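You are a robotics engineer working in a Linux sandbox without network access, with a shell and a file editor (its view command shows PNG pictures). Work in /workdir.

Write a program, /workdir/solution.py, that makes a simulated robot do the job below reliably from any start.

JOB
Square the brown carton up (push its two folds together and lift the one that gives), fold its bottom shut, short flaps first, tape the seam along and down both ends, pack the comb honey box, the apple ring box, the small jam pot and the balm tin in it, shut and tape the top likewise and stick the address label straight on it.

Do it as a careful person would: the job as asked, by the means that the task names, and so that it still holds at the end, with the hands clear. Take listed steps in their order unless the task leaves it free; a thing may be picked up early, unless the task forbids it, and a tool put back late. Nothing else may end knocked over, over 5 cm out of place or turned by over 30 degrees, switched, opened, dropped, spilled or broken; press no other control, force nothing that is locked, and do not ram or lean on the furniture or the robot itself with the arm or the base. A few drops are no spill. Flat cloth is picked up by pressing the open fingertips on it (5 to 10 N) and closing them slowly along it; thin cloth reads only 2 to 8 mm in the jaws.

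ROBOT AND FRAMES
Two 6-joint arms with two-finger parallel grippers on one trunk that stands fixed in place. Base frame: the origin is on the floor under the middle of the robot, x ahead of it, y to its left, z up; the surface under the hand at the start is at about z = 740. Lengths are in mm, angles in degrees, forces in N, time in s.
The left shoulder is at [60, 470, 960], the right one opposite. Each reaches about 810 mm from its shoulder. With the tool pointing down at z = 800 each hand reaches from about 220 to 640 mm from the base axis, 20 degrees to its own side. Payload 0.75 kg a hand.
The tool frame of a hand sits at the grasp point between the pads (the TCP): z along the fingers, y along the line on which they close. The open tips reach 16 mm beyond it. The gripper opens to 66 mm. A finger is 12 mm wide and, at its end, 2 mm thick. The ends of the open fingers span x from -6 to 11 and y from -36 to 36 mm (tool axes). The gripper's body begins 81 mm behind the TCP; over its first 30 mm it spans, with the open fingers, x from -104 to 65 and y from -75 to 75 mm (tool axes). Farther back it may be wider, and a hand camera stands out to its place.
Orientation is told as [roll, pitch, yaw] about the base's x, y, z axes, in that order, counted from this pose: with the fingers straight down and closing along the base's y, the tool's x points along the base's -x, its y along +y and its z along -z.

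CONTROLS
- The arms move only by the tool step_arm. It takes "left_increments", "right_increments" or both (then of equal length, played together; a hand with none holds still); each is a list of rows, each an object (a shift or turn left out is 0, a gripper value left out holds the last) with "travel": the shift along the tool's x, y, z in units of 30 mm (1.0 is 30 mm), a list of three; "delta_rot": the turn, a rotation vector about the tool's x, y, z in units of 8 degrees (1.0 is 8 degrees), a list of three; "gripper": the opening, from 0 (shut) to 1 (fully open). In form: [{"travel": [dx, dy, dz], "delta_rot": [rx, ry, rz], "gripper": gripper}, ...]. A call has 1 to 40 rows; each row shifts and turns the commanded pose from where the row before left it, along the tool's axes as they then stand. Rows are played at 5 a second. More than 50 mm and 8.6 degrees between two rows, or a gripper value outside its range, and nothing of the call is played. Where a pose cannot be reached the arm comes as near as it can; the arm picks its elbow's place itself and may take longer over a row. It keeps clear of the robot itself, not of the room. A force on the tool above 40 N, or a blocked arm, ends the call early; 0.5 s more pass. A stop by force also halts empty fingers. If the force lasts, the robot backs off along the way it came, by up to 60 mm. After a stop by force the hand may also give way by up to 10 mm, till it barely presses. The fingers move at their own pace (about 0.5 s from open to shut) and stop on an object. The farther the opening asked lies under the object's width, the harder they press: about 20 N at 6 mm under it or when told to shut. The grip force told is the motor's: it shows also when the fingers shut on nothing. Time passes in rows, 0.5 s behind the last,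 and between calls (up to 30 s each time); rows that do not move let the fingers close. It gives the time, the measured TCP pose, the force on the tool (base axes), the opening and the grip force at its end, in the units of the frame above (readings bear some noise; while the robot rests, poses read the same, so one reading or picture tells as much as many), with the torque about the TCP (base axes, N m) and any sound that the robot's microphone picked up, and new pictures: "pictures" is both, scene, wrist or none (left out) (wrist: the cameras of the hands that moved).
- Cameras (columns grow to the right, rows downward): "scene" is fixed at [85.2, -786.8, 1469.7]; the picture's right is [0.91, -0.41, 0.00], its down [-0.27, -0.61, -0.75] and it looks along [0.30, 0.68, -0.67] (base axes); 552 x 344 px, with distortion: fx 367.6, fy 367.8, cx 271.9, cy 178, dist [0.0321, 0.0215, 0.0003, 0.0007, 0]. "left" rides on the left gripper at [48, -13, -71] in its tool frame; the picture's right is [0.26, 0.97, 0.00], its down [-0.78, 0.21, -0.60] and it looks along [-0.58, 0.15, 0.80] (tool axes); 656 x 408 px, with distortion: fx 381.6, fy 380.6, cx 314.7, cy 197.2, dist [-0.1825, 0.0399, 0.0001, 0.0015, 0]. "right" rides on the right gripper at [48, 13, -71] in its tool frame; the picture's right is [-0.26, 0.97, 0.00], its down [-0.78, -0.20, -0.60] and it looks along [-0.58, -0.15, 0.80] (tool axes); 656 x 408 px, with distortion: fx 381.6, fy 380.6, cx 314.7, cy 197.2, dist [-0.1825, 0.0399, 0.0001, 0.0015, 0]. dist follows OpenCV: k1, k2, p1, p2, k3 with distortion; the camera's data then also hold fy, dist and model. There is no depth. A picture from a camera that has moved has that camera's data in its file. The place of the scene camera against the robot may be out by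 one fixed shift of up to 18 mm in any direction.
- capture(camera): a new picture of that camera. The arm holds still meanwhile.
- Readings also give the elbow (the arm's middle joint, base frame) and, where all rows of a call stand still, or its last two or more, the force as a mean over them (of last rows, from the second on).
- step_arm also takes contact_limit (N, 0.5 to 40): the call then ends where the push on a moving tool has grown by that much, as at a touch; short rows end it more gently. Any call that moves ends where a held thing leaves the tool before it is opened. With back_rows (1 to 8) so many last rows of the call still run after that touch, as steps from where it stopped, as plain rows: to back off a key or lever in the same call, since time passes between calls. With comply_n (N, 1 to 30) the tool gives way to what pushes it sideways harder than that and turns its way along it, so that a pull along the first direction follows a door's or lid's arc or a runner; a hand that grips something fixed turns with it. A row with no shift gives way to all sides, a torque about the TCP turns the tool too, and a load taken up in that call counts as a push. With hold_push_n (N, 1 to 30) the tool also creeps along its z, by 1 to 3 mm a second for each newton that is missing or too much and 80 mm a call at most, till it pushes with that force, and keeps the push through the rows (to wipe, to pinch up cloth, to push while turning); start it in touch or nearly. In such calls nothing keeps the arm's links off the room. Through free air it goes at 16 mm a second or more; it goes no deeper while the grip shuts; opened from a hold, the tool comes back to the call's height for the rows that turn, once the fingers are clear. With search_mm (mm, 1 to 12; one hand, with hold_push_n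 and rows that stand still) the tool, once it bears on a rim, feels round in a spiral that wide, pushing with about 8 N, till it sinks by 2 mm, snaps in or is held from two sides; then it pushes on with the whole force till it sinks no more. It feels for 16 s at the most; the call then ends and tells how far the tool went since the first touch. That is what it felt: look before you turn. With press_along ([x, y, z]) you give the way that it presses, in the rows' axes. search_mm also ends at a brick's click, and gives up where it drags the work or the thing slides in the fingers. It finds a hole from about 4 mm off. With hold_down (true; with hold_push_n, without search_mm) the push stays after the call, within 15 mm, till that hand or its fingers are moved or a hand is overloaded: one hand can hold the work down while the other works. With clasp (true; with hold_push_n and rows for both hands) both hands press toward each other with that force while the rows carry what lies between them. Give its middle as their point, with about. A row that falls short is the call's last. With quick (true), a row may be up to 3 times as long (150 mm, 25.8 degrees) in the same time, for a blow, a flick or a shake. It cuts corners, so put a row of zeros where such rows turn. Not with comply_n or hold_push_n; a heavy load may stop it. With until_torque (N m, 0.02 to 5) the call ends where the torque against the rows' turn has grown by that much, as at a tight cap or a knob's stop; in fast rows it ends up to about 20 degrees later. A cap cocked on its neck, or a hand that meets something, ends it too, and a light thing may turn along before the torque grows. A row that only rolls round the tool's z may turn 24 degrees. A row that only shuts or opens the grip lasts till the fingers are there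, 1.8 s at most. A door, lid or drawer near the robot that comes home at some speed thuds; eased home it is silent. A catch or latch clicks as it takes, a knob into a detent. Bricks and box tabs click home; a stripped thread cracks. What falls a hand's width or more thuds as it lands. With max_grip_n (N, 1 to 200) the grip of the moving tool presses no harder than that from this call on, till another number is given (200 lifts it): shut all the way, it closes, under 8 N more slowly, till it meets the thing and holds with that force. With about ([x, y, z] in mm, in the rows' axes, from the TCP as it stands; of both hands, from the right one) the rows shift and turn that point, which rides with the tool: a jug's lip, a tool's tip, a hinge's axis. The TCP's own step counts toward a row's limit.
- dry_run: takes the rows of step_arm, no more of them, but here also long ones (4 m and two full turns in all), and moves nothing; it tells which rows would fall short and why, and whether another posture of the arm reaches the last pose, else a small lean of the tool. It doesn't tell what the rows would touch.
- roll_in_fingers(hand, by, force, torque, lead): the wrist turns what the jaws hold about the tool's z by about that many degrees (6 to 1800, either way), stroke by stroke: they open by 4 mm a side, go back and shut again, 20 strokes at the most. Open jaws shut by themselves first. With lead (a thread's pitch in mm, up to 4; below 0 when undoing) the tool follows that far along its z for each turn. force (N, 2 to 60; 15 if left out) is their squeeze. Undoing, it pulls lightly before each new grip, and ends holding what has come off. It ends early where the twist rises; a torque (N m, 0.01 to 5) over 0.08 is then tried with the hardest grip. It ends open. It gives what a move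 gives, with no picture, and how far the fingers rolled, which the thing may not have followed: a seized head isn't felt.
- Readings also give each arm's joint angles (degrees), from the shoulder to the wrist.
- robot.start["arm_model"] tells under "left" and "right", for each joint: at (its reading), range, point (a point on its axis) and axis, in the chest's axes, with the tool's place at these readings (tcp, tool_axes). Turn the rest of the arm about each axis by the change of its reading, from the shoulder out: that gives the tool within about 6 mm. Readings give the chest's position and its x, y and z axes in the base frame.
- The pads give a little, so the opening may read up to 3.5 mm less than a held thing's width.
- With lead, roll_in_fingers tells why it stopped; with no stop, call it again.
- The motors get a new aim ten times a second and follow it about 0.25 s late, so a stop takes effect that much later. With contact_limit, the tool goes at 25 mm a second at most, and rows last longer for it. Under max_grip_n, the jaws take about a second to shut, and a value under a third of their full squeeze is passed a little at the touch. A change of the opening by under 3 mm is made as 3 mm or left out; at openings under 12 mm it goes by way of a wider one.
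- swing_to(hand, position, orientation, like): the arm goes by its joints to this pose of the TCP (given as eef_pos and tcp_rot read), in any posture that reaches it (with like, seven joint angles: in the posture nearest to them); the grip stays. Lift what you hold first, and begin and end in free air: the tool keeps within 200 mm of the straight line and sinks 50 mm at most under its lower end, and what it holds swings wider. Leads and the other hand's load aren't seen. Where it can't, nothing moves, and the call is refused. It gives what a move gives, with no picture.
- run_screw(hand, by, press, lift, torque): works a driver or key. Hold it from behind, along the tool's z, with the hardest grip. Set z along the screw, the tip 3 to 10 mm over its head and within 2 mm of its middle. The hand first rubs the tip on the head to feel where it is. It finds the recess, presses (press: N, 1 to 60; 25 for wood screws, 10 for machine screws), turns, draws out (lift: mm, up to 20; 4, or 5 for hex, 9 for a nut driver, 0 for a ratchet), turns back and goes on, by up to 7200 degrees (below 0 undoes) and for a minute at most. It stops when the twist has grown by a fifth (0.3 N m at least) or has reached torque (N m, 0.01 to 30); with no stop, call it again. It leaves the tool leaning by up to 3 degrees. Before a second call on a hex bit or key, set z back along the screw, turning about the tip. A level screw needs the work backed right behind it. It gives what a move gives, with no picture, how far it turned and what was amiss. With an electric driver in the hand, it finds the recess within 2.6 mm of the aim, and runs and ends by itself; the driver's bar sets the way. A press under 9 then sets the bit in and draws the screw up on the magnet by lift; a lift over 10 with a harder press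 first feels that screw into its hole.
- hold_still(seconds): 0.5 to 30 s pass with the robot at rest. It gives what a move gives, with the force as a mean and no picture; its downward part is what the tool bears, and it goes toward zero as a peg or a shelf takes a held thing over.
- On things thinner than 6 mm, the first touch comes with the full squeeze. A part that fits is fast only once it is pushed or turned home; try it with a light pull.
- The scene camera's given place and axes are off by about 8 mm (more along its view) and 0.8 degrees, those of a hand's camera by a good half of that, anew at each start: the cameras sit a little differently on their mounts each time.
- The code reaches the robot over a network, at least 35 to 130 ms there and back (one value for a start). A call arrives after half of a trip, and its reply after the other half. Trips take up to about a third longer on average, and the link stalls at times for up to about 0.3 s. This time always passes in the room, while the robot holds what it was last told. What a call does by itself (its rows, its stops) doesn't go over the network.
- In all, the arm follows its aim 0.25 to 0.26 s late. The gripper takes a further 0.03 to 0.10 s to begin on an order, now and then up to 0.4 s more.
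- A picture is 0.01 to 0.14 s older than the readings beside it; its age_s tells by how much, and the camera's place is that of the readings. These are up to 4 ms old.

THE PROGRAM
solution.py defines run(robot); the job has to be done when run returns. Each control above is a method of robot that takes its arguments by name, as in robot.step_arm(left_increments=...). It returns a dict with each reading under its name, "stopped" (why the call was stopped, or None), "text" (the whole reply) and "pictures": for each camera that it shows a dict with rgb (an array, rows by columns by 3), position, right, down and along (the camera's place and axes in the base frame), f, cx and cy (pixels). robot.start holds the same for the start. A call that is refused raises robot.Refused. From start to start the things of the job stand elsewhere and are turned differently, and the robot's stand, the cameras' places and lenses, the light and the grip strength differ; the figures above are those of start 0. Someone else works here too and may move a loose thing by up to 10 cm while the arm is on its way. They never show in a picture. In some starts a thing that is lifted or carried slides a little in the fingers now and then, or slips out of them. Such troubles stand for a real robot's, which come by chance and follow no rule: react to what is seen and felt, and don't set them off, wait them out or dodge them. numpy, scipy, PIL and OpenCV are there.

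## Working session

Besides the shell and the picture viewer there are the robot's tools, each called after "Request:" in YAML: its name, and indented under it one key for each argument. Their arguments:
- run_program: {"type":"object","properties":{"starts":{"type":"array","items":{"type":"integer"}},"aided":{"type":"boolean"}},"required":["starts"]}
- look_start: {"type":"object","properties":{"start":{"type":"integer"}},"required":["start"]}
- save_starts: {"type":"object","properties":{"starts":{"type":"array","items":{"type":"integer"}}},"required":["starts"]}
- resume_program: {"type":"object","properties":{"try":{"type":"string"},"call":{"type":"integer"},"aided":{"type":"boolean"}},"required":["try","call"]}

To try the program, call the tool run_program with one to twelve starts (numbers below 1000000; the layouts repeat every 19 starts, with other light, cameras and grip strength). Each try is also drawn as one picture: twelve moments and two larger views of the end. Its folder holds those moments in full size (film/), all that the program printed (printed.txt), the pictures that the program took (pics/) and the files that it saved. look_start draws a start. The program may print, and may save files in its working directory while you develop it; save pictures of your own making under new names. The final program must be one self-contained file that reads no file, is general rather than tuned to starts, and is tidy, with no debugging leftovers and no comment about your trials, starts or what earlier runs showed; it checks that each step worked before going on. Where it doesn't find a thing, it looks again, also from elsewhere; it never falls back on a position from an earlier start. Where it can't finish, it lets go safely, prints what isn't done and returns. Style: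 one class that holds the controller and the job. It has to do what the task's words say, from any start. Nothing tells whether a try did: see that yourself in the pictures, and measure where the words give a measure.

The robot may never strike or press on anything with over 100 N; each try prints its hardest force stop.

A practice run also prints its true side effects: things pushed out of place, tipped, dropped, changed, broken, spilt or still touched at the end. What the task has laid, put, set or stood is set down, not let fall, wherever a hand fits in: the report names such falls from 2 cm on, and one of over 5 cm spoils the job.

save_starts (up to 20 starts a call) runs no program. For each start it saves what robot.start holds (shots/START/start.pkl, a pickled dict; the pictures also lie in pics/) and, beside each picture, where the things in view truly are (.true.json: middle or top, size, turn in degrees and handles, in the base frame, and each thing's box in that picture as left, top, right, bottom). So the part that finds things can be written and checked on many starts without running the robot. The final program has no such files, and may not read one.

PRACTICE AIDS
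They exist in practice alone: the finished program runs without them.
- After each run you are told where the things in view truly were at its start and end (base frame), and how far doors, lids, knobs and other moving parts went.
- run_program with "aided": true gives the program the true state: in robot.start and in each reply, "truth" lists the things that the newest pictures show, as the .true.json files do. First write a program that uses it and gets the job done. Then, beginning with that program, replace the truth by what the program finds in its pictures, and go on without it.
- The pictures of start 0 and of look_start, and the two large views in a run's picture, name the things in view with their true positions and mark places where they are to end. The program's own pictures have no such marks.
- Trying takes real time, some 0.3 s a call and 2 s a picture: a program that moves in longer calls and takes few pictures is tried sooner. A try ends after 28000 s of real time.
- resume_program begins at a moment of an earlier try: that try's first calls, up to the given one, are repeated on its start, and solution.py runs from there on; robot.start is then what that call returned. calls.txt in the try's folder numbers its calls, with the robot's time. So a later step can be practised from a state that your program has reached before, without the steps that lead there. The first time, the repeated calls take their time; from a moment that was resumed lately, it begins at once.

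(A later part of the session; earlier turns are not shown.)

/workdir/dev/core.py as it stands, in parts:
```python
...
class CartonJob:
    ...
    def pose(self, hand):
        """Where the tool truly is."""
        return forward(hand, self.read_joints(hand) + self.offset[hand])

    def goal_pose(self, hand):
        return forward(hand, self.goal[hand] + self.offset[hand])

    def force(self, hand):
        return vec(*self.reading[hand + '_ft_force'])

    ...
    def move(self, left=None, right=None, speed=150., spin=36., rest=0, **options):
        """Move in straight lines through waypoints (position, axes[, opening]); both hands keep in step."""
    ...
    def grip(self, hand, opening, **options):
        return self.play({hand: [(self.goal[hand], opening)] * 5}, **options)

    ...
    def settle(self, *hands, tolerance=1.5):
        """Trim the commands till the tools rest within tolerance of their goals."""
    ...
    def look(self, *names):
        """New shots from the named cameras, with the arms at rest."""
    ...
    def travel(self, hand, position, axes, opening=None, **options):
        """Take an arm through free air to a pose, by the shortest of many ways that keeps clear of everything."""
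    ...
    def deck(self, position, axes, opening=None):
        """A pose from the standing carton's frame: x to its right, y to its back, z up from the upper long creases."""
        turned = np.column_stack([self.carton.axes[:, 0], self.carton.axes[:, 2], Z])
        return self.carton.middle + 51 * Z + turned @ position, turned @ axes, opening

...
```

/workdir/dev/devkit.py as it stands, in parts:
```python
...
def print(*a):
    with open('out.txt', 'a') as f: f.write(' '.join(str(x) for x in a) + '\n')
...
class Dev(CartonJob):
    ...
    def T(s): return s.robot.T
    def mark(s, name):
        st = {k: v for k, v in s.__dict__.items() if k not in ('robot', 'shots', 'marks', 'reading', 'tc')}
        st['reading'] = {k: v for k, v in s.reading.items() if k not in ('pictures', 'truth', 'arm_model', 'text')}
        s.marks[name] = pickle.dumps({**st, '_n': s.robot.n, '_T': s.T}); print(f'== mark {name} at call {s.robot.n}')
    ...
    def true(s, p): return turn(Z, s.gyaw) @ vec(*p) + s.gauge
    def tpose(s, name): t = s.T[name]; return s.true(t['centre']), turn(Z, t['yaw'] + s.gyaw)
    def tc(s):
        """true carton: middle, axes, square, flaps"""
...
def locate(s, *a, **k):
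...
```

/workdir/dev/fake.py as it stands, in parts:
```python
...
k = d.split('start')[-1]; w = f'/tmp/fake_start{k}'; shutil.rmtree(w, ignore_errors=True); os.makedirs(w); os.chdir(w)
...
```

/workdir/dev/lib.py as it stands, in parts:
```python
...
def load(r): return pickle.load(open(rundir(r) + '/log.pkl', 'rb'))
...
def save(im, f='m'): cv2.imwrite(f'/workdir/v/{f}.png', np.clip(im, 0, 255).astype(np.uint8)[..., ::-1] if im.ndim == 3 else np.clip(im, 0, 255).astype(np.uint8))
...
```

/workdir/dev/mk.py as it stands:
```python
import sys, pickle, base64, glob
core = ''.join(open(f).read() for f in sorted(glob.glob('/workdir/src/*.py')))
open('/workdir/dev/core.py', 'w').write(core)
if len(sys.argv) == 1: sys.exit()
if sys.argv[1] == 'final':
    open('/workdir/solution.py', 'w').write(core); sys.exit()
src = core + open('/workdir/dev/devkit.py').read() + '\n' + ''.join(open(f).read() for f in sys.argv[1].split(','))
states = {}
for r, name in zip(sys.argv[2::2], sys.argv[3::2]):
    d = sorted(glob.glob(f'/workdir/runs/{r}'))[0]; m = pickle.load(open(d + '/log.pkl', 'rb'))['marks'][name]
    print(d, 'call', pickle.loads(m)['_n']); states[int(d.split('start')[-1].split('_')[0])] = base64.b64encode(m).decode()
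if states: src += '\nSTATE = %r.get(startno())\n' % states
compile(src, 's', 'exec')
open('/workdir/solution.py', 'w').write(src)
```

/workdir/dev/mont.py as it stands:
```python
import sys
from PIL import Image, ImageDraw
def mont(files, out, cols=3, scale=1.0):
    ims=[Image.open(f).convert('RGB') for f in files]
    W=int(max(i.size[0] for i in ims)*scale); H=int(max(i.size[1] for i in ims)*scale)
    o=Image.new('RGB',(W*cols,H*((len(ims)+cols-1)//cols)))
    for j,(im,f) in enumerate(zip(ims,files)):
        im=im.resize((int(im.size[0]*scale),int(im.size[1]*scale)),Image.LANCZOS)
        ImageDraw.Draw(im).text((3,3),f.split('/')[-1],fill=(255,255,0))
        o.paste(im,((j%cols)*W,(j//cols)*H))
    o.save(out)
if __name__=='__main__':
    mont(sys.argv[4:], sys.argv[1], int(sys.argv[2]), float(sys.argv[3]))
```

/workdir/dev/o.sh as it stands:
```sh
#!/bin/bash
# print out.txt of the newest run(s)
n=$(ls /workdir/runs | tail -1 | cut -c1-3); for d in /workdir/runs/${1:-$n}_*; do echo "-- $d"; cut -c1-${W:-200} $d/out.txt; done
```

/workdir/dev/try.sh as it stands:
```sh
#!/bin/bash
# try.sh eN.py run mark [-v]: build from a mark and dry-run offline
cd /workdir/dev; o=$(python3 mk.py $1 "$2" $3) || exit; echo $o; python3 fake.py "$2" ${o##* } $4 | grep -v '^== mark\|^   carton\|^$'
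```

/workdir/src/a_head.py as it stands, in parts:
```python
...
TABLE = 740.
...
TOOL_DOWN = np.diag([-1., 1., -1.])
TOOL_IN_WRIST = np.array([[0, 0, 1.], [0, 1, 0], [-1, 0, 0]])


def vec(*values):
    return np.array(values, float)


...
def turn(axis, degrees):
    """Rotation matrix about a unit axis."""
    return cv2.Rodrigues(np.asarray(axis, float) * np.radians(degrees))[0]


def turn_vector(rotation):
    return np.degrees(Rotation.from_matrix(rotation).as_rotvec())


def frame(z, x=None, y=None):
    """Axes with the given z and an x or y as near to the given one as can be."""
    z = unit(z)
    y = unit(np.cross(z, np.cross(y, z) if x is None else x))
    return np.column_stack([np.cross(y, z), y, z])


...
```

View /workdir/v/m.png

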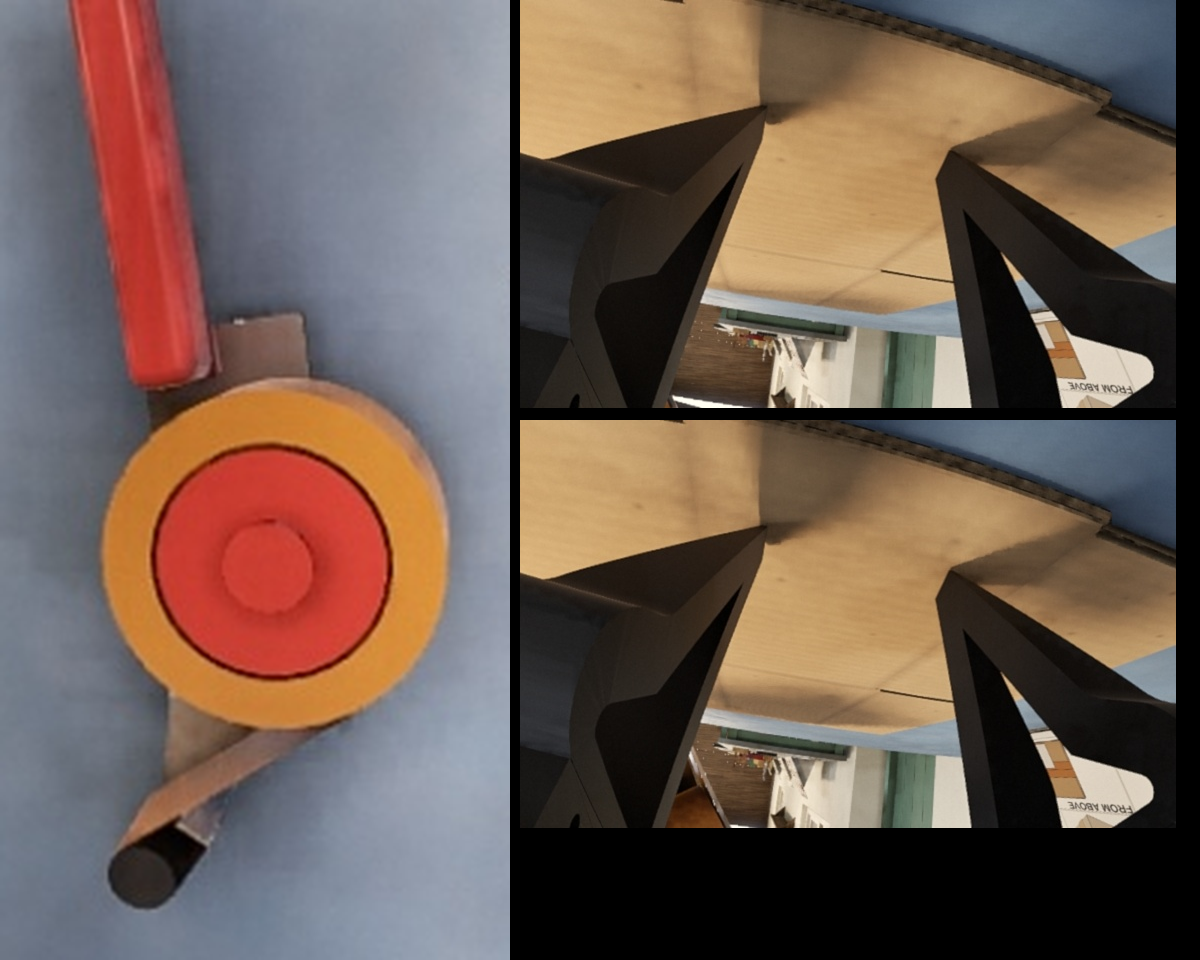

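```bash
cd /workdir; cat > src/i_tape.py <<'E'

    # ---------------------------------------------------------------- taping

    def gun_grasp(self, up, opening, back=0):
        """The pose that takes the lying gun by its handle, so slanted that the gun's weight rests the handle on the hand."""
        x, y, yaw = self.gun
        axes = turn(Z, yaw) @ GUN_GRIP[1]
        return vec(x, y, TABLE + 29 + up) + turn(Z, yaw) @ GUN_GRIP[0] - back * axes[:, 2], axes, opening

    def take_gun(self):
        self.travel('right', *self.gun_grasp(90, 50))
        self.move(right=self.gun_grasp(50, 50), rest=1)
        self.settle('right')
        self.move(right=self.gun_grasp(0, 50), speed=60)
        self.grip('right', 0)
        self.things.pop('red tape gun')
        self.in_hand = GUN_GRIP
        self.load['right'] = [(*(vec(*ball[:3]) - GUN_GRIP[0]) @ GUN_GRIP[1], ball[3]) for ball in GUN_BALLS]
        self.move(right=self.gun_grasp(110, 0), speed=80)

    def roller(self, along, up, lean, across=0):
        """The pose that holds the gun upright over the seam, with its handle leaning to the left and its roller at this spot."""
        axes = turn(Y, -lean) @ frame(-Y, x=-Z)
        return self.deck(vec(along, across, up) + axes @ (self.in_hand[0] - ROLLER), axes @ self.in_hand[1], 0)
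E
python3 - <<'E'
p='/workdir/src/a_head.py'; s=open(p).read()
s=s.replace("TOOL_IN_WRIST = np.array([[0, 0, 1.], [0, 1, 0], [-1, 0, 0]])\n","""TOOL_IN_WRIST = np.array([[0, 0, 1.], [0, 1, 0], [-1, 0, 0]])
ROLLER = np.array([141.5, -50.5, 0])
GUN_BALLS = [(38, 7, 0, 60), (112, -32, 0, 38), (141, -50, 0, 28), (-70, -17, 0, 20), (-105, -17, 0, 20), (-140, -17, 0, 20)]
GUN_GRIP = np.array([-51.5, -17, -5]), TOOL_DOWN @ Rotation.from_euler('y', -36, degrees=True).as_matrix()
""")
open(p,'w').write(s)
E
cat > dev/e19.py <<'E'
def gunpose(s):
    p, G = s.tpose('red tape gun'); s.gun = vec(*p[:2], np.degrees(np.arctan2(G[1, 0], G[0, 0])))
def deckof(s):
    m, R = s.tc()[:2]; u = R[:, 0] * -np.sign(R[1, 0]); return m + 51 * Z, np.column_stack([u, np.cross(Z, u), Z])
def truegun(s):
    t = s.T['red tape gun']; c = s.true(t['centre']); h = s.true(t['handles'][0]); yaw = t['yaw'] + s.gyaw; tp, tR = s.pose('right')
    from scipy.optimize import least_squares
    G0 = tR @ s.in_hand[1].T
    def f(r):
        G = turn(r, 1) @ G0
        return np.r_[c + G @ vec(-94, -17, 0) - h, 1.5 * (np.degrees(np.arccos(np.clip(G[2, 2], -1, 1))) - t['tilt']), .3 * (G[:, 1] - tR[:, 1]) * 57]
    G = turn(least_squares(f, np.zeros(3)).x, 1) @ G0
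    return c, G
def rep(s, tag=''):
    known = ('wall', 'flap', 'box', 'pot', 'tin', 'feeder', 'leaflet', 'carton', 'inside')
    new = {k: {a: b for a, b in t.items() if a not in ('name', 'box', '_n', 'foot_top_z')} for k, t in s.T.items() if not any(k.endswith(x) for x in known) and k not in ('red tape gun', 'address label') and t['_n'] >= s.robot.n - 1}
    tp, tR = s.pose('right'); c, G = truegun(s); o, D = deckof(s)
    print('  ', tag, 'roller', (D.T @ (c + G @ ROLLER - o)).round(), 'tcp in gun', (G.T @ (tp - c)).round(), 'turn', turn_vector(G.T @ tR @ GUN_GRIP[1].T).round(), s.robot.n - s.T['red tape gun']['_n'], new or '')
def step(s, *a, **k):
    s.move(right=[s.roller(*x) for x in a], **{'speed': 40, **k}); s.look('left', 'scene'); rep(s, a[-1])
E
cat > dev/x.py <<'E'
def exp(s):
    s.show = 'Cb'; s.quiet = True; s.locate(); gunpose(s); s.take_gun(); s.look('right', 'scene'); rep(s)
    s.travel('right', *s.roller(175, 40, 0)); s.move(right=s.roller(160, -45, 0)); s.settle('right'); s.look('left', 'scene'); rep(s); s.mark('gun')
    step(s, (130, -45, 0)); step(s, (130, -20, 0)); step(s, (130, 0, 0), (128, 5, 0), (120, 5, 0)); step(s, (70, 4, 0)); step(s, (-10, 4, 0)); s.mark('half')
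E
dev/try.sh e19.py,x.py 026_start24 shut
```

```text
/workdir/runs/026_start24 call 77
    roller [ 382.  173. -158.] tcp in gun [-49. -18. 110.] turn [-1. -1.  0.] 88 
    roller [ 382.  174. -158.] tcp in gun [  0. 159. 313.] turn [-124.    9.  122.] 94 
   (130, -45, 0) roller [ 382.  174. -158.] tcp in gun [  6. 190. 306.] turn [-123.    9.  123.] 96 
   (130, -20, 0) roller [ 382.  174. -158.] tcp in gun [  3. 190. 337.] turn [-124.    8.  122.] 98 
   (120, 5, 0) roller [ 382.  174. -158.] tcp in gun [  7. 200. 356.] turn [-123.    9.  123.] 100 
   (70, 4, 0) roller [ 382.  174. -158.] tcp in gun [ 14. 250. 355.] turn [-123.    9.  123.] 102 
   (-10, 4, 0) roller [ 382.  174. -158.] tcp in gun [ 25. 330. 354.] turn [-123.    9.  123.] 104 
```

Request:
resume_program:
  try: "026_start24"
  call: 77
  aided: true

```text
start 24: the program ran to its end; ended at 242 s after 24 calls; force stops 0; side effects: parcel left bottom is still touched; parcel back bottom is still touched; parcel front bottom is still touched; parcel gun is still touched; picture: runs/028_start24/film.png
truly, at the start (base frame, mm): brown carton middle [358.0, -145.0, 742.0], turned -90.0 degrees; comb honey box middle [253.0, 70.0, 755.0], turned -87.0 degrees; brown carton inside top [313.0, -145.0, 828.0], turned -90.0 degrees; apple ring box middle [380.0, 79.0, 758.0], turned 174.0 degrees; small jam pot middle [292.0, 238.0, 759.0], turned 8.0 degrees; balm tin middle [435.0, 207.0, 753.0], turned -171.0 degrees; address label middle [503.0, 100.0, 815.0], turned -90.0 degrees; label feeder middle [529.0, 100.0, 777.0], turned -90.0 degrees; brown carton left bottom flap middle [268.0, -110.0, 749.0], turned to 0.0 degrees (shut 90.0, open 0.0); brown carton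 left wall middle [358.0, -110.0, 749.0], turned to 2.0 degrees (shut 90.0, open 0.0); brown carton front bottom flap middle [264.0, -145.0, 742.0], turned to 0.0 degrees (shut 90.0, open 0.0); brown carton back bottom flap middle [264.0, -315.0, 752.0], turned to 0.0 degrees (shut 90.0, open 0.0); brown carton back wall middle [358.0, -315.0, 752.0], turned to 178.0 degrees (shut 90.0, open 0.0); brown carton left top flap middle [448.0, -110.0, 749.0], turned to 0.0 degrees (shut 90.0, open 0.0); brown carton front top flap middle [452.0, -145.0, 742.0], turned to 0.0 degrees (shut 90.0, open 0.0); brown carton right bottom flap middle [268.0, -350.0, 745.0], turned to -0.0 degrees (shut 90.0, open 0.0)
truly, at the end (base frame, mm): brown carton middle [257.0, -188.0, 876.0], turned -87.0 degrees; comb honey box middle [253.0, 70.0, 755.0], turned -87.0 degrees; brown carton inside top [344.0, -183.0, 921.0], turned -87.0 degrees; small jam pot middle [292.0, 238.0, 759.0], turned 8.0 degrees; balm tin middle [435.0, 207.0, 753.0], turned -171.0 degrees; address label middle [503.0, 100.0, 815.0], turned -90.0 degrees; brown carton back bottom flap middle [387.0, -179.0, 927.0], turned to 90.3 degrees (shut 90.0, open 0.0); brown carton left bottom flap middle [340.0, -104.0, 923.0], turned to 90.0 degrees (shut 90.0, open 0.0); brown carton front bottom flap middle [300.0, -185.0, 927.0], turned to 90.3 degrees (shut 90.0, open 0.0); red tape gun middle [359.0, -297.0, 1088.0], turned -91.0 degrees; brown carton right bottom flap middle [347.0, -261.0, 923.0], turned to 90.0 degrees (shut 90.0, open 0.0); brown carton left wall middle [337.0, -61.0, 876.0], turned to 90.4 degrees (shut 90.0, open 0.0); brown carton right wall middle [350.0, -304.0, 876.0], turned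 to 90.4 degrees (shut 90.0, open 0.0); brown carton front top flap middle [259.0, -188.0, 783.0], turned to 2.5 degrees (shut 90.0, open 0.0); brown carton right top flap middle [350.0, -304.0, 787.0], turned to 0.0 degrees (shut 90.0, open 0.0); label feeder middle [529.0, 100.0, 777.0], turned -90.0 degrees
truly, parts that move: brown carton left bottom flap turns from 90 (shut) to 0 (open) degrees: 0 at the start, 0 to 90 on the way, 90 at the end; brown carton left wall turns from 90 (shut) to 0 (open) degrees: 2 at the start, 2 to 90.4 on the way, 90.4 at the end; brown carton front bottom flap turns from 90 (shut) to 0 (open) degrees: 0 at the start, 0 to 90.3 on the way, 90.3 at the end; brown carton back bottom flap turns from 90 (shut) to 0 (open) degrees: 0 at the start, 0 to 90.3 on the way, 90.3 at the end; brown carton back wall turns from 90 (shut) to 0 (open) degrees: 178 at the start, 178 to 178 on the way, 178 at the end; brown carton left top flap turns from 90 (shut) to 0 (open) degrees: 0 at the start, 0 to 0 on the way, 0 at the end; brown carton front top flap turns from 90 (shut) to 0 (open) degrees: 0 at the start, 0 to 2.9 on the way, 2.5 at the end; brown carton right bottom flap turns from 90 (shut) to 0 (open) degrees: -0 at the start, -0 to 90 on the way, 90 at the end
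```

```bash
cd /workdir; dev/o.sh | grep -v '^#.* L\[' ; ls runs/028*/*.jpg
```

```text
-- /workdir/runs/028_start24
   carton [ 352. -227.  876.] yaw -87.2 sq 89.0 flaps(f r b l) [[90, 90, 90, 90], [1, 0, 4, 0]]
#85 212s R[348 -601 870] e[-1 2 -4] F[0 1 -11] g22 C[352 -227 876] y-87 t0 W89 b[l90 r90 f90 b90]
    roller [379. 171. -59.] tcp in gun [-49. -17.  -5.] turn [ 0. -2. -0.] 0 
    roller [160.   8. -40.] tcp in gun [-47. -16.  -4.] turn [ 0. -2. -0.] 0 
== mark gun at call 91
   (130, -45, 0) roller [137.   3. -45.] tcp in gun [-48. -17.  -4.] turn [ 1. -2. -0.] 0 
   (130, -20, 0) roller [136.   3. -22.] tcp in gun [-48. -17.  -4.] turn [-1. -2. -0.] 0 
   (120, 5, 0) roller [130.   7.   7.] tcp in gun [-48. -16.  -4.] turn [-0. -2. -0.] 0 
   (70, 4, 0) roller [128.   7.   7.] tcp in gun [-49. -17.  -4.] turn [  3.  -0. -10.] 0 
   (-10, 4, 0) roller [124.  -4.  11.] tcp in gun [-50. -18.  -5.] turn [  9.   4. -16.] 0 
== mark half at call 101
runs/028_start24/c000_left.jpg
runs/028_start24/c000_right.jpg
runs/028_start24/c000_scene.jpg
runs/028_start24/c078_left.jpg
runs/028_start24/c078_right.jpg
runs/028_start24/c078_scene.jpg
runs/028_start24/c085_right.jpg
runs/028_start24/c085_scene.jpg
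runs/028_start24/c091_left.jpg
runs/028_start24/c091_scene.jpg
runs/028_start24/c093_left.jpg
runs/028_start24/c093_scene.jpg
runs/028_start24/c095_left.jpg
runs/028_start24/c095_scene.jpg
runs/028_start24/c097_left.jpg
runs/028_start24/c097_scene.jpg
runs/028_start24/c099_left.jpg
runs/028_start24/c099_scene.jpg
runs/028_start24/c101_left.jpg
runs/028_start24/c101_scene.jpg
```

```bash
cd /workdir; dev/o.sh | grep  '^#' ; python3 dev/mont.py v/m.png 3 0.7 runs/028*/c09{1,5,7}_left.jpg runs/028*/c099_left.jpg runs/028*/c09{7,9}_scene.jpg
```

```text
#78 198s L[350 -156 943] e[3 -5 31] F[0 3 15] g28 R[366 -298 1019] e[1 -1 0] F[-1 0 -5] g0 C[352 -227 876] y-87 t0 W89 b[l90 r90 f90 b90]
#85 212s R[348 -601 870] e[-1 2 -4] F[0 1 -11] g22 C[352 -227 876] y-87 t0 W89 b[l90 r90 f90 b90]
#91 226s L[352 -156 944] e[5 -5 31] F[0 0 15] g28 C[352 -227 876] y-87 t0 W89 b[l90 r90 f90 b90]
#93 229s L[352 -156 944] e[5 -5 31] F[0 0 15] g28 C[352 -227 876] y-87 t0 W89 b[l90 r90 f90 b90]
#95 232s L[352 -156 944] e[5 -5 31] F[1 2 14] g28 C[352 -227 876] y-87 t0 W89 b[l90 r90 f90 b90]
#97 235s L[352 -156 944] e[5 -5 31] F[0 0 15] g28 C[352 -227 876] y-87 t0 W89 b[l90 r90 f90 b90]
#99 238s L[352 -156 944] e[5 -5 31] F[0 1 15] g28 C[348 -227 876] y-87 t0 W89 b[l90 r90 f90 b90]
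#101 242s L[352 -156 944] e[5 -5 31] F[0 1 15] g28 C[345 -183 876] y-87 t0 W90 b[l90 r90 f90 b90]
```

View /workdir/v/m.png

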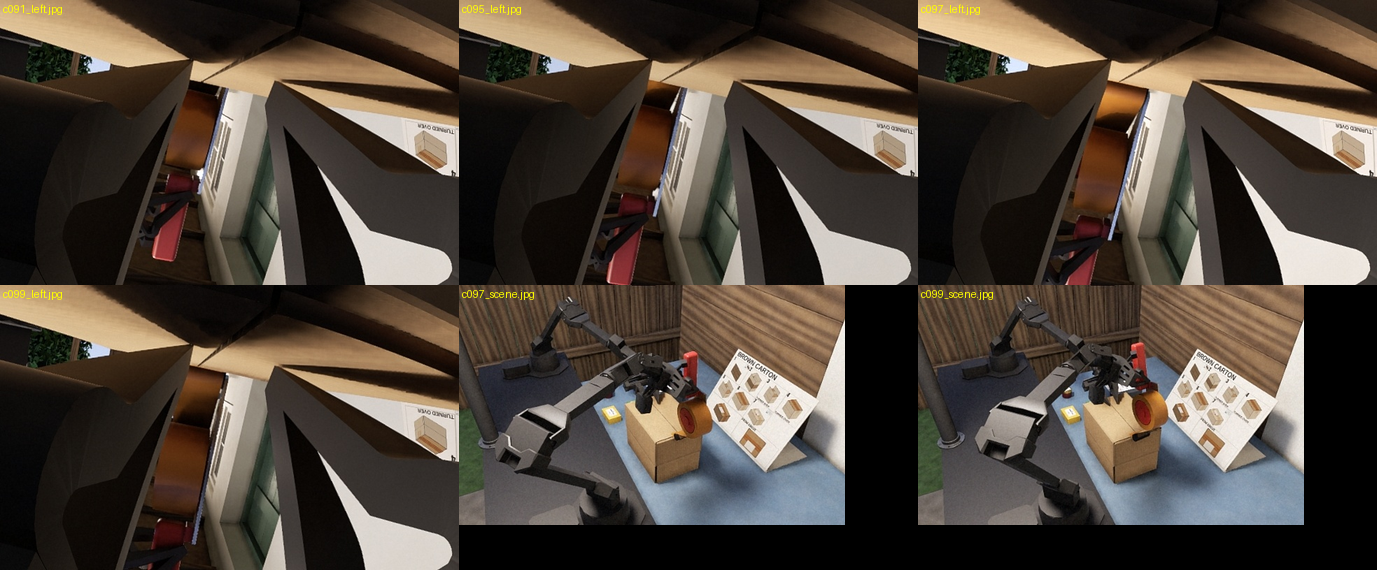

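```bash
cd /workdir; cat > dev/z.py <<'E'
import sys
from PIL import Image, ImageDraw
# z.py cols scale x0 y0 x1 y1 files
cols=int(sys.argv[1]); s=float(sys.argv[2]); b=tuple(map(int,sys.argv[3:7])); fs=sys.argv[7:]
W,H=int((b[2]-b[0])*s),int((b[3]-b[1])*s); o=Image.new('RGB',(W*cols,H*((len(fs)+cols-1)//cols)))
for j,f in enumerate(fs):
    i=Image.open(f).convert('RGB').crop(b).resize((W,H),Image.LANCZOS); ImageDraw.Draw(i).text((3,3),f.split('/')[-1],fill=(255,255,0)); o.paste(i,((j%cols)*W,(j//cols)*H))
o.save('/workdir/v/m.png')
E
python3 dev/z.py 3 2.5 230 120 380 290 runs/028*/c0{93,95,97}_scene.jpg; ls runs/028*/film
```

```text
00_197s.png
01_197s.png
02_198s.png
03_209s.png
04_212s.png
05_224s.png
06_229s.png
07_232s.png
08_235s.png
09_238s.png
10_242s.png
11_242s.png
```

View /workdir/v/m.png

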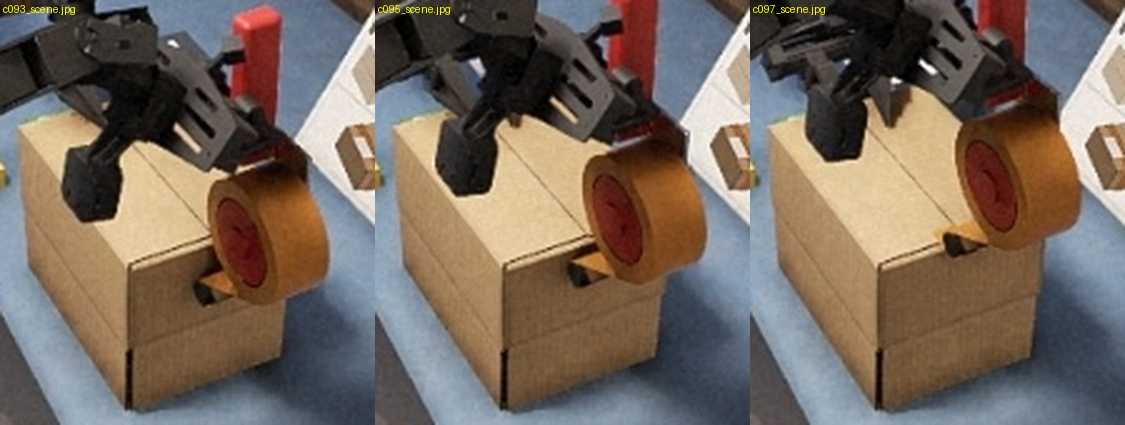

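```bash
cd /workdir; python3 dev/z.py 3 4 270 150 370 250 runs/028*/c{097,099,101}_scene.jpg; cp v/m.png v/m2.png;  python3 dev/z.py 3 2 200 50 400 250 runs/028*/c{097,099,101}_left.jpg; python3 dev/mont.py v/m.png 1 1 v/m2.png v/m.png
```

```text
(no output)
```

View /workdir/v/m.png

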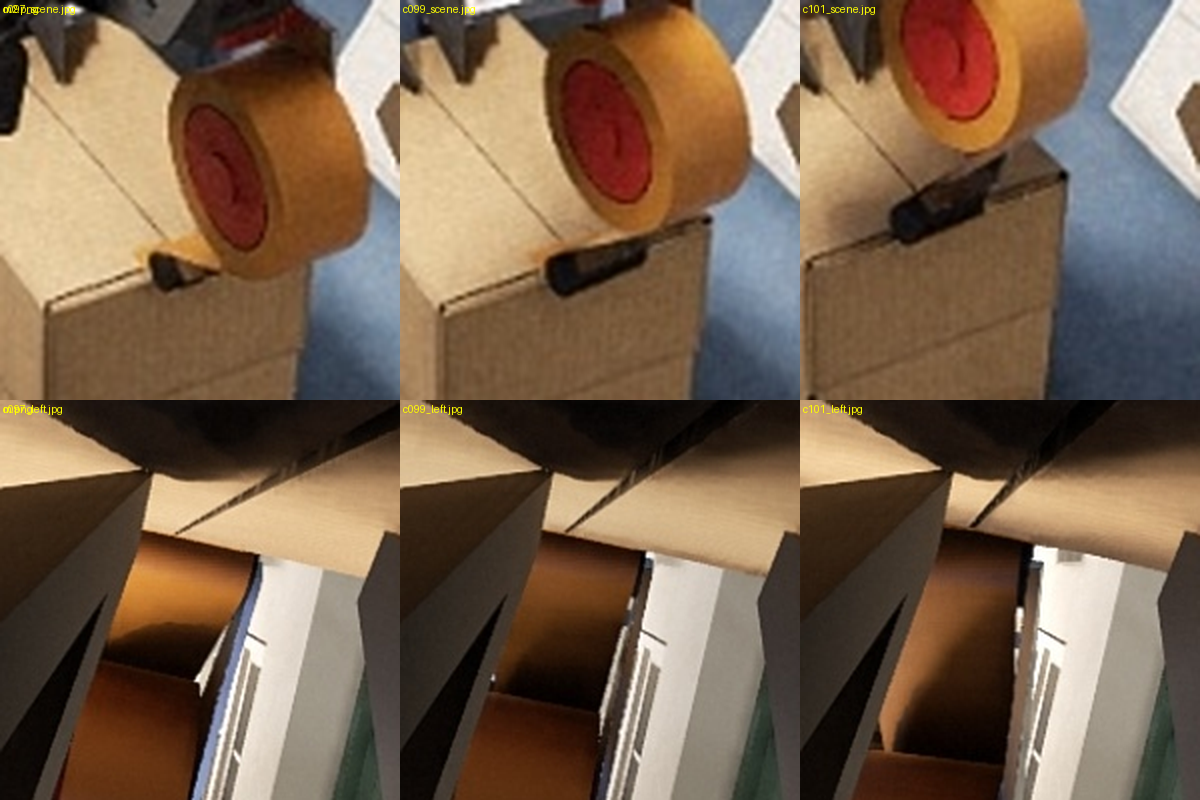

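```bash
cd /workdir; python3 - <<'E'
p='dev/e19.py'; s=open(p).read()
s=s.replace("s.robot.n - s.T['red tape gun']['_n'], new or '')","'F', s.force('right').round(), 'M', s.reading['right_moment'], 'e', (tp - s.goal_pose('right')[0]).round(), 'n', s.robot.n, new or '')")
s+='''
def regrip(s):
    c, G = truegun(s); tp, tR = s.pose('right'); s.in_hand = G.T @ (tp - c), G.T @ tR
'''
open(p,'w').write(s)
E
cat > dev/x.py <<'E'
def exp(s):
    s.show = 'Cb'; s.quiet = True; s.look('left', 'scene'); regrip(s)
    step(s, (170, 40, 0), (105, 30, 35), speed=80); s.settle('right'); step(s, (105, 12, 35), speed=20); step(s, (105, 4, 35), speed=20); step(s, (80, 4, 35)); step(s, (80, -4, 35), speed=20); step(s, (50, -4, 35)); step(s, (50, 40, 35))
E
dev/try.sh e19.py,x.py 028_start24 gun | tail -2
```

```text
   (50, -4, 35) roller [163.   6. -41.] tcp in gun [ -77. -248.   -8.] turn [ 0. -3. 34.] F [ 3. -1. -8.] M [0.13, 0.17, -0.01] e [-0.  3. -4.] n 107 
   (50, 40, 35) roller [163.   7. -40.] tcp in gun [-133. -242.   -7.] turn [ 0. -2. 33.] F [ 3. -1. -8.] M [0.13, 0.17, -0.01] e [-2. -2.  7.] n 109 
```

Request:
resume_program:
  try: "028_start24"
  call: 91
  aided: true

```text
start 24: the program ran to its end; ended at 251 s after 17 calls; force stops 0; side effects: parcel back bottom is still touched; parcel front bottom is still touched; parcel gun is still touched; picture: runs/029_start24/film.png
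truly, at the start (base frame, mm): brown carton middle [358.0, -145.0, 742.0], turned -90.0 degrees; comb honey box middle [253.0, 70.0, 755.0], turned -87.0 degrees; brown carton inside top [313.0, -145.0, 828.0], turned -90.0 degrees; apple ring box middle [380.0, 79.0, 758.0], turned 174.0 degrees; small jam pot middle [292.0, 238.0, 759.0], turned 8.0 degrees; balm tin middle [435.0, 207.0, 753.0], turned -171.0 degrees; address label middle [503.0, 100.0, 815.0], turned -90.0 degrees; label feeder middle [529.0, 100.0, 777.0], turned -90.0 degrees; brown carton left bottom flap middle [268.0, -110.0, 749.0], turned to 0.0 degrees (shut 90.0, open 0.0); brown carton left wall middle [358.0, -110.0, 749.0], turned to 2.0 degrees (shut 90.0, open 0.0); brown carton front bottom flap middle [264.0, -145.0, 742.0], turned to 0.0 degrees (shut 90.0, open 0.0); brown carton back bottom flap middle [264.0, -315.0, 752.0], turned to 0.0 degrees (shut 90.0, open 0.0); brown carton back wall middle [358.0, -315.0, 752.0], turned to 178.0 degrees (shut 90.0, open 0.0); brown carton left top flap middle [448.0, -110.0, 749.0], turned to 0.0 degrees (shut 90.0, open 0.0); brown carton front top flap middle [452.0, -145.0, 742.0], turned to 0.0 degrees (shut 90.0, open 0.0); brown carton right bottom flap middle [268.0, -350.0, 745.0], turned to -0.0 degrees (shut 90.0, open 0.0)
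truly, at the end (base frame, mm): brown carton middle [262.0, -228.0, 876.0], turned -87.0 degrees; comb honey box middle [253.0, 70.0, 755.0], turned -87.0 degrees; apple ring box middle [380.0, 79.0, 758.0], turned 174.0 degrees; small jam pot middle [292.0, 238.0, 759.0], turned 8.0 degrees; address label middle [503.0, 100.0, 815.0], turned -90.0 degrees; brown carton left bottom flap middle [345.0, -147.0, 923.0], turned to 90.0 degrees (shut 90.0, open 0.0); red tape gun middle [347.0, -235.0, 1107.0], turned -88.0 degrees; brown carton left wall middle [344.0, -104.0, 876.0], turned to 89.0 degrees (shut 90.0, open 0.0); brown carton back bottom flap middle [393.0, -225.0, 927.0], turned to 90.3 degrees (shut 90.0, open 0.0); brown carton front bottom flap middle [306.0, -226.0, 927.0], turned to 90.3 degrees (shut 90.0, open 0.0); brown carton right bottom flap middle [353.0, -304.0, 923.0], turned to 90.0 degrees (shut 90.0, open 0.0); brown carton front top flap middle [263.0, -228.0, 783.0], turned to 1.2 degrees (shut 90.0, open 0.0); brown carton right wall middle [355.0, -348.0, 876.0], turned to 89.0 degrees (shut 90.0, open 0.0); brown carton right top flap middle [354.0, -348.0, 787.0], turned to 0.0 degrees (shut 90.0, open 0.0); label feeder middle [529.0, 100.0, 777.0], turned -90.0 degrees; leaflet middle [737.0, -250.0, 873.0], turned -90.0 degrees
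truly, parts that move: brown carton left bottom flap turns from 90 (shut) to 0 (open) degrees: 0 at the start, 0 to 90 on the way, 90 at the end; brown carton left wall turns from 90 (shut) to 0 (open) degrees: 2 at the start, 2 to 89 on the way, 89 at the end; brown carton front bottom flap turns from 90 (shut) to 0 (open) degrees: 0 at the start, 0 to 90.3 on the way, 90.3 at the end; brown carton back bottom flap turns from 90 (shut) to 0 (open) degrees: 0 at the start, 0 to 90.3 on the way, 90.3 at the end; brown carton back wall turns from 90 (shut) to 0 (open) degrees: 178 at the start, 178 to 178 on the way, 178 at the end; brown carton left top flap turns from 90 (shut) to 0 (open) degrees: 0 at the start, 0 to 0 on the way, 0 at the end; brown carton front top flap turns from 90 (shut) to 0 (open) degrees: 0 at the start, 0 to 1.2 on the way, 1.2 at the end; brown carton right bottom flap turns from 90 (shut) to 0 (open) degrees: -0 at the start, -0 to 90 on the way, 90 at the end
```

```bash
cd /workdir; dev/o.sh | grep -v '^#.* L\[' ; python3 dev/z.py 4 2 230 100 390 260 $(ls runs/029*/c1*_scene.jpg | tail -4)
```

```text
-- /workdir/runs/029_start24
   (105, 30, 35) roller [101.  -7.  24.] tcp in gun [-47. -16.  -5.] turn [ 0. -2. -0.] F [-3. -9. -7.] M [0.44, 0.06, 0.13] e [-2. -0. -4.] n 94 
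   (105, 12, 35) roller [104.   4.  14.] tcp in gun [-48. -17.  -5.] turn [-0. -2. -0.] F [0. 2. 3.] M [-0.03, 0.17, -0.19] e [ 2. -0.  3.] n 98 
   (105, 4, 35) roller [107.   5.  14.] tcp in gun [-47. -16.  -5.] turn [-0. -1. -0.] F [0. 2. 8.] M [-0.41, 0.17, -0.13] e [ 3. -0.  9.] n 100 
   (80, 4, 35) roller [87.  3. 14.] tcp in gun [-47. -16.  -5.] turn [ 0. -1. -1.] F [-2. -9. -0.] M [-0.5, -0.1, 0.21] e [ 2. -2.  6.] n 102 
   (80, -4, 35) roller [87.  2. 14.] tcp in gun [-47. -16.  -5.] turn [ 1. -0. -2.] F [ 0.  4. 13.] M [-0.79, 0.02, -0.16] e [ 2.  2. 12.] n 104 
   (50, -4, 35) roller [70.  1. 13.] tcp in gun [-46. -16.  -5.] turn [-0. -1. -5.] F [ -3. -10.   2.] M [-0.82, -0.16, 0.2] e [ 2. -2.  7.] n 106 
   (50, 40, 35) roller [50. -3. 35.] tcp in gun [-47. -16.  -6.] turn [-0. -2. -1.] F [  1.   0. -10.] M [0.36, -0.11, 0.15] e [-1.  1. -5.] n 108 
```

View /workdir/v/m.png

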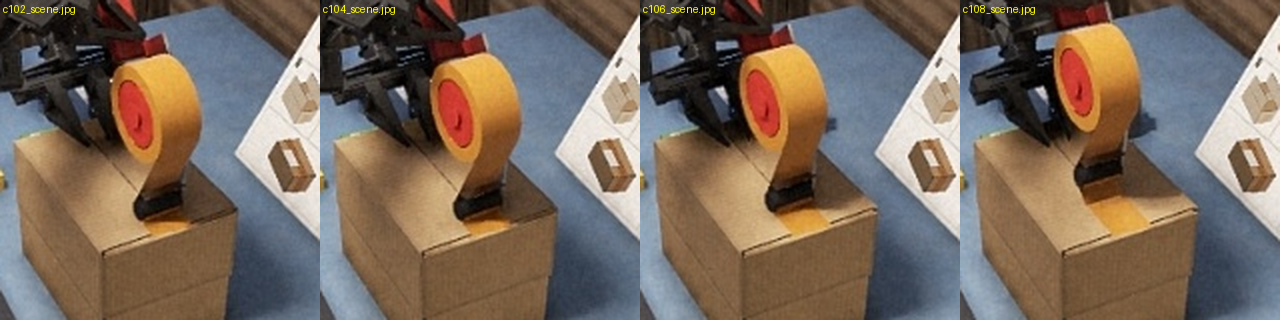

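```bash
cd /workdir; python3 dev/z.py 4 4 275 165 355 235 runs/029*/c{098,100,102,108}_scene.jpg; cp v/m.png v/m2.png;  python3 dev/z.py 4 1.6 200 40 400 215 runs/029*/c{094,098,102,108}_left.jpg; python3 dev/mont.py v/m.png 1 1 v/m2.png v/m.png
```

```text
(no output)
```

View /workdir/v/m.png

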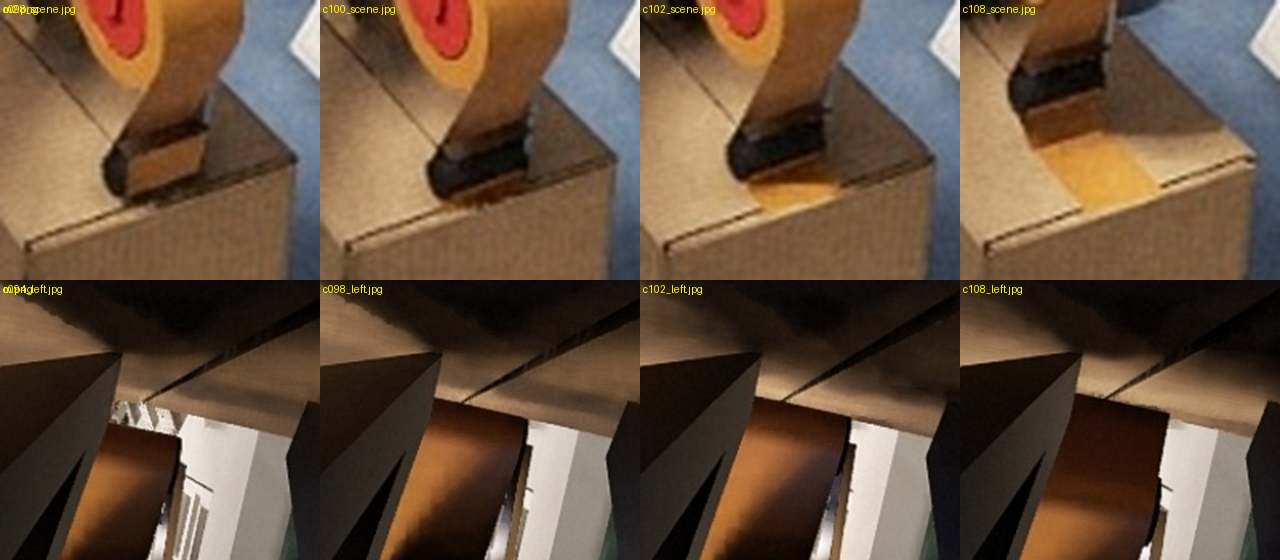

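```bash
cd /workdir; cat > dev/x.py <<'E'
def exp(s):
    s.show = 'Cb'; s.quiet = True; s.look('left', 'scene'); regrip(s)
    step(s, (150, -35, -30), speed=80); s.settle('right'); step(s, (132, -35, -30), speed=20); step(s, (124, -35, -30), speed=20); step(s, (118, -35, -30), speed=20)
    step(s, (122, -10, -30), speed=25); step(s, (136, 0, -25), (134, 14, -15), (124, 20, 0), (110, 18, 10), speed=25); step(s, (110, 2, 10), speed=20); step(s, (60, 2, 10)); step(s, (0, 2, 10)); s.mark('half')
E
dev/try.sh e19.py,x.py 028_start24 gun | tail -2
```

```text
    raise RuntimeError(f'the {hand} arm cannot reach {here[hand][0].round()}')
RuntimeError: the right arm cannot reach [ 368. -448. 1066.]
```

Request:
resume_program:
  try: "028_start24"
  call: 91
  aided: true

```text
start 24: the program ran to its end; ended at 227 s after 1 calls; force stops 0; side effects: parcel back bottom is still touched; parcel front bottom is still touched; parcel gun is still touched; picture: runs/030_start24/film.png
truly, at the start (base frame, mm): brown carton middle [358.0, -145.0, 742.0], turned -90.0 degrees; comb honey box middle [253.0, 70.0, 755.0], turned -87.0 degrees; brown carton inside top [313.0, -145.0, 828.0], turned -90.0 degrees; apple ring box middle [380.0, 79.0, 758.0], turned 174.0 degrees; small jam pot middle [292.0, 238.0, 759.0], turned 8.0 degrees; balm tin middle [435.0, 207.0, 753.0], turned -171.0 degrees; address label middle [503.0, 100.0, 815.0], turned -90.0 degrees; label feeder middle [529.0, 100.0, 777.0], turned -90.0 degrees; brown carton left bottom flap middle [268.0, -110.0, 749.0], turned to 0.0 degrees (shut 90.0, open 0.0); brown carton left wall middle [358.0, -110.0, 749.0], turned to 2.0 degrees (shut 90.0, open 0.0); brown carton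 front bottom flap middle [264.0, -145.0, 742.0], turned to 0.0 degrees (shut 90.0, open 0.0); brown carton back bottom flap middle [264.0, -315.0, 752.0], turned to 0.0 degrees (shut 90.0, open 0.0); brown carton back wall middle [358.0, -315.0, 752.0], turned to 178.0 degrees (shut 90.0, open 0.0); brown carton left top flap middle [448.0, -110.0, 749.0], turned to 0.0 degrees (shut 90.0, open 0.0); brown carton front top flap middle [452.0, -145.0, 742.0], turned to 0.0 degrees (shut 90.0, open 0.0); brown carton right bottom flap middle [268.0, -350.0, 745.0], turned to -0.0 degrees (shut 90.0, open 0.0)
truly, at the end (base frame, mm): brown carton middle [263.0, -228.0, 876.0], turned -87.0 degrees; comb honey box middle [253.0, 70.0, 755.0], turned -87.0 degrees; brown carton inside top [350.0, -224.0, 921.0], turned -87.0 degrees; brown carton left bottom flap middle [346.0, -147.0, 923.0], turned to 90.0 degrees (shut 90.0, open 0.0); red tape gun middle [362.0, -436.0, 1029.0], turned 8.0 degrees; brown carton left wall middle [345.0, -104.0, 876.0], turned to 89.0 degrees (shut 90.0, open 0.0); brown carton front bottom flap middle [306.0, -226.0, 927.0], turned to 90.3 degrees (shut 90.0, open 0.0); brown carton back bottom flap middle [393.0, -225.0, 927.0], turned to 90.3 degrees (shut 90.0, open 0.0); brown carton right bottom flap middle [354.0, -304.0, 923.0], turned to 90.0 degrees (shut 90.0, open 0.0); brown carton front top flap middle [264.0, -228.0, 783.0], turned to 0.9 degrees (shut 90.0, open 0.0); brown carton right wall middle [355.0, -348.0, 876.0], turned to 89.0 degrees (shut 90.0, open 0.0); brown carton right top flap middle [355.0, -348.0, 787.0], turned to 0.0 degrees (shut 90.0, open 0.0); label feeder middle [529.0, 100.0, 777.0],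 turned -90.0 degrees; leaflet middle [737.0, -250.0, 873.0], turned -90.0 degrees
truly, parts that move: brown carton left bottom flap turns from 90 (shut) to 0 (open) degrees: 0 at the start, 0 to 90 on the way, 90 at the end; brown carton left wall turns from 90 (shut) to 0 (open) degrees: 2 at the start, 2 to 89 on the way, 89 at the end; brown carton front bottom flap turns from 90 (shut) to 0 (open) degrees: 0 at the start, 0 to 90.3 on the way, 90.3 at the end; brown carton back bottom flap turns from 90 (shut) to 0 (open) degrees: 0 at the start, 0 to 90.3 on the way, 90.3 at the end; brown carton back wall turns from 90 (shut) to 0 (open) degrees: 178 at the start, 178 to 178 on the way, 178 at the end; brown carton left top flap turns from 90 (shut) to 0 (open) degrees: 0 at the start, 0 to 0 on the way, 0 at the end; brown carton front top flap turns from 90 (shut) to 0 (open) degrees: 0 at the start, 0 to 0.9 on the way, 0.9 at the end; brown carton right bottom flap turns from 90 (shut) to 0 (open) degrees: -0 at the start, -0 to 90 on the way, 90 at the end
```

```bash
cd /workdir; dev/o.sh | grep -v '^#.* L\[' ; dev/o.sh | grep '^#' | tail -1;  python3 dev/z.py 4 2.6 255 150 375 260 $(ls runs/030*/c*_scene.jpg | tail -8)
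```

```text
-- /workdir/runs/030_start24
Traceback (most recent call last):
  File "solution.py", line 961, in run
    try: exp(s)
         ~~~^^^
  File "solution.py", line 1012, in exp
    step(s, (150, -35, -30), speed=80); s.settle('right'); step(s, (132, -35, -30), speed=20); step(s, (124, -35, -30), speed=20); step(s, (118, -35, -30), speed=20)
    ~~~~^^^^^^^^^^^^^^^^^^^^^^^^^^^^^^
  File "solution.py", line 1006, in step
    s.move(right=[s.roller(*x) for x in a], **{'speed': 40, **k}); s.look('left', 'scene'); rep(s, a[-1])
    ~~~~~~^^^^^^^^^^^^^^^^^^^^^^^^^^^^^^^^^^^^^^^^^^^^^^^^^^^^^^^
  File "solution.py", line 275, in move
    raise RuntimeError(f'the {hand} arm cannot reach {here[hand][0].round()}')
RuntimeError: the right arm cannot reach [ 367. -446. 1063.]

#92 227s L[352 -156 944] e[5 -5 31] F[0 1 15] g28 C[352 -227 876] y-87 t0 W89 b[l90 r90 f90 b90]
```

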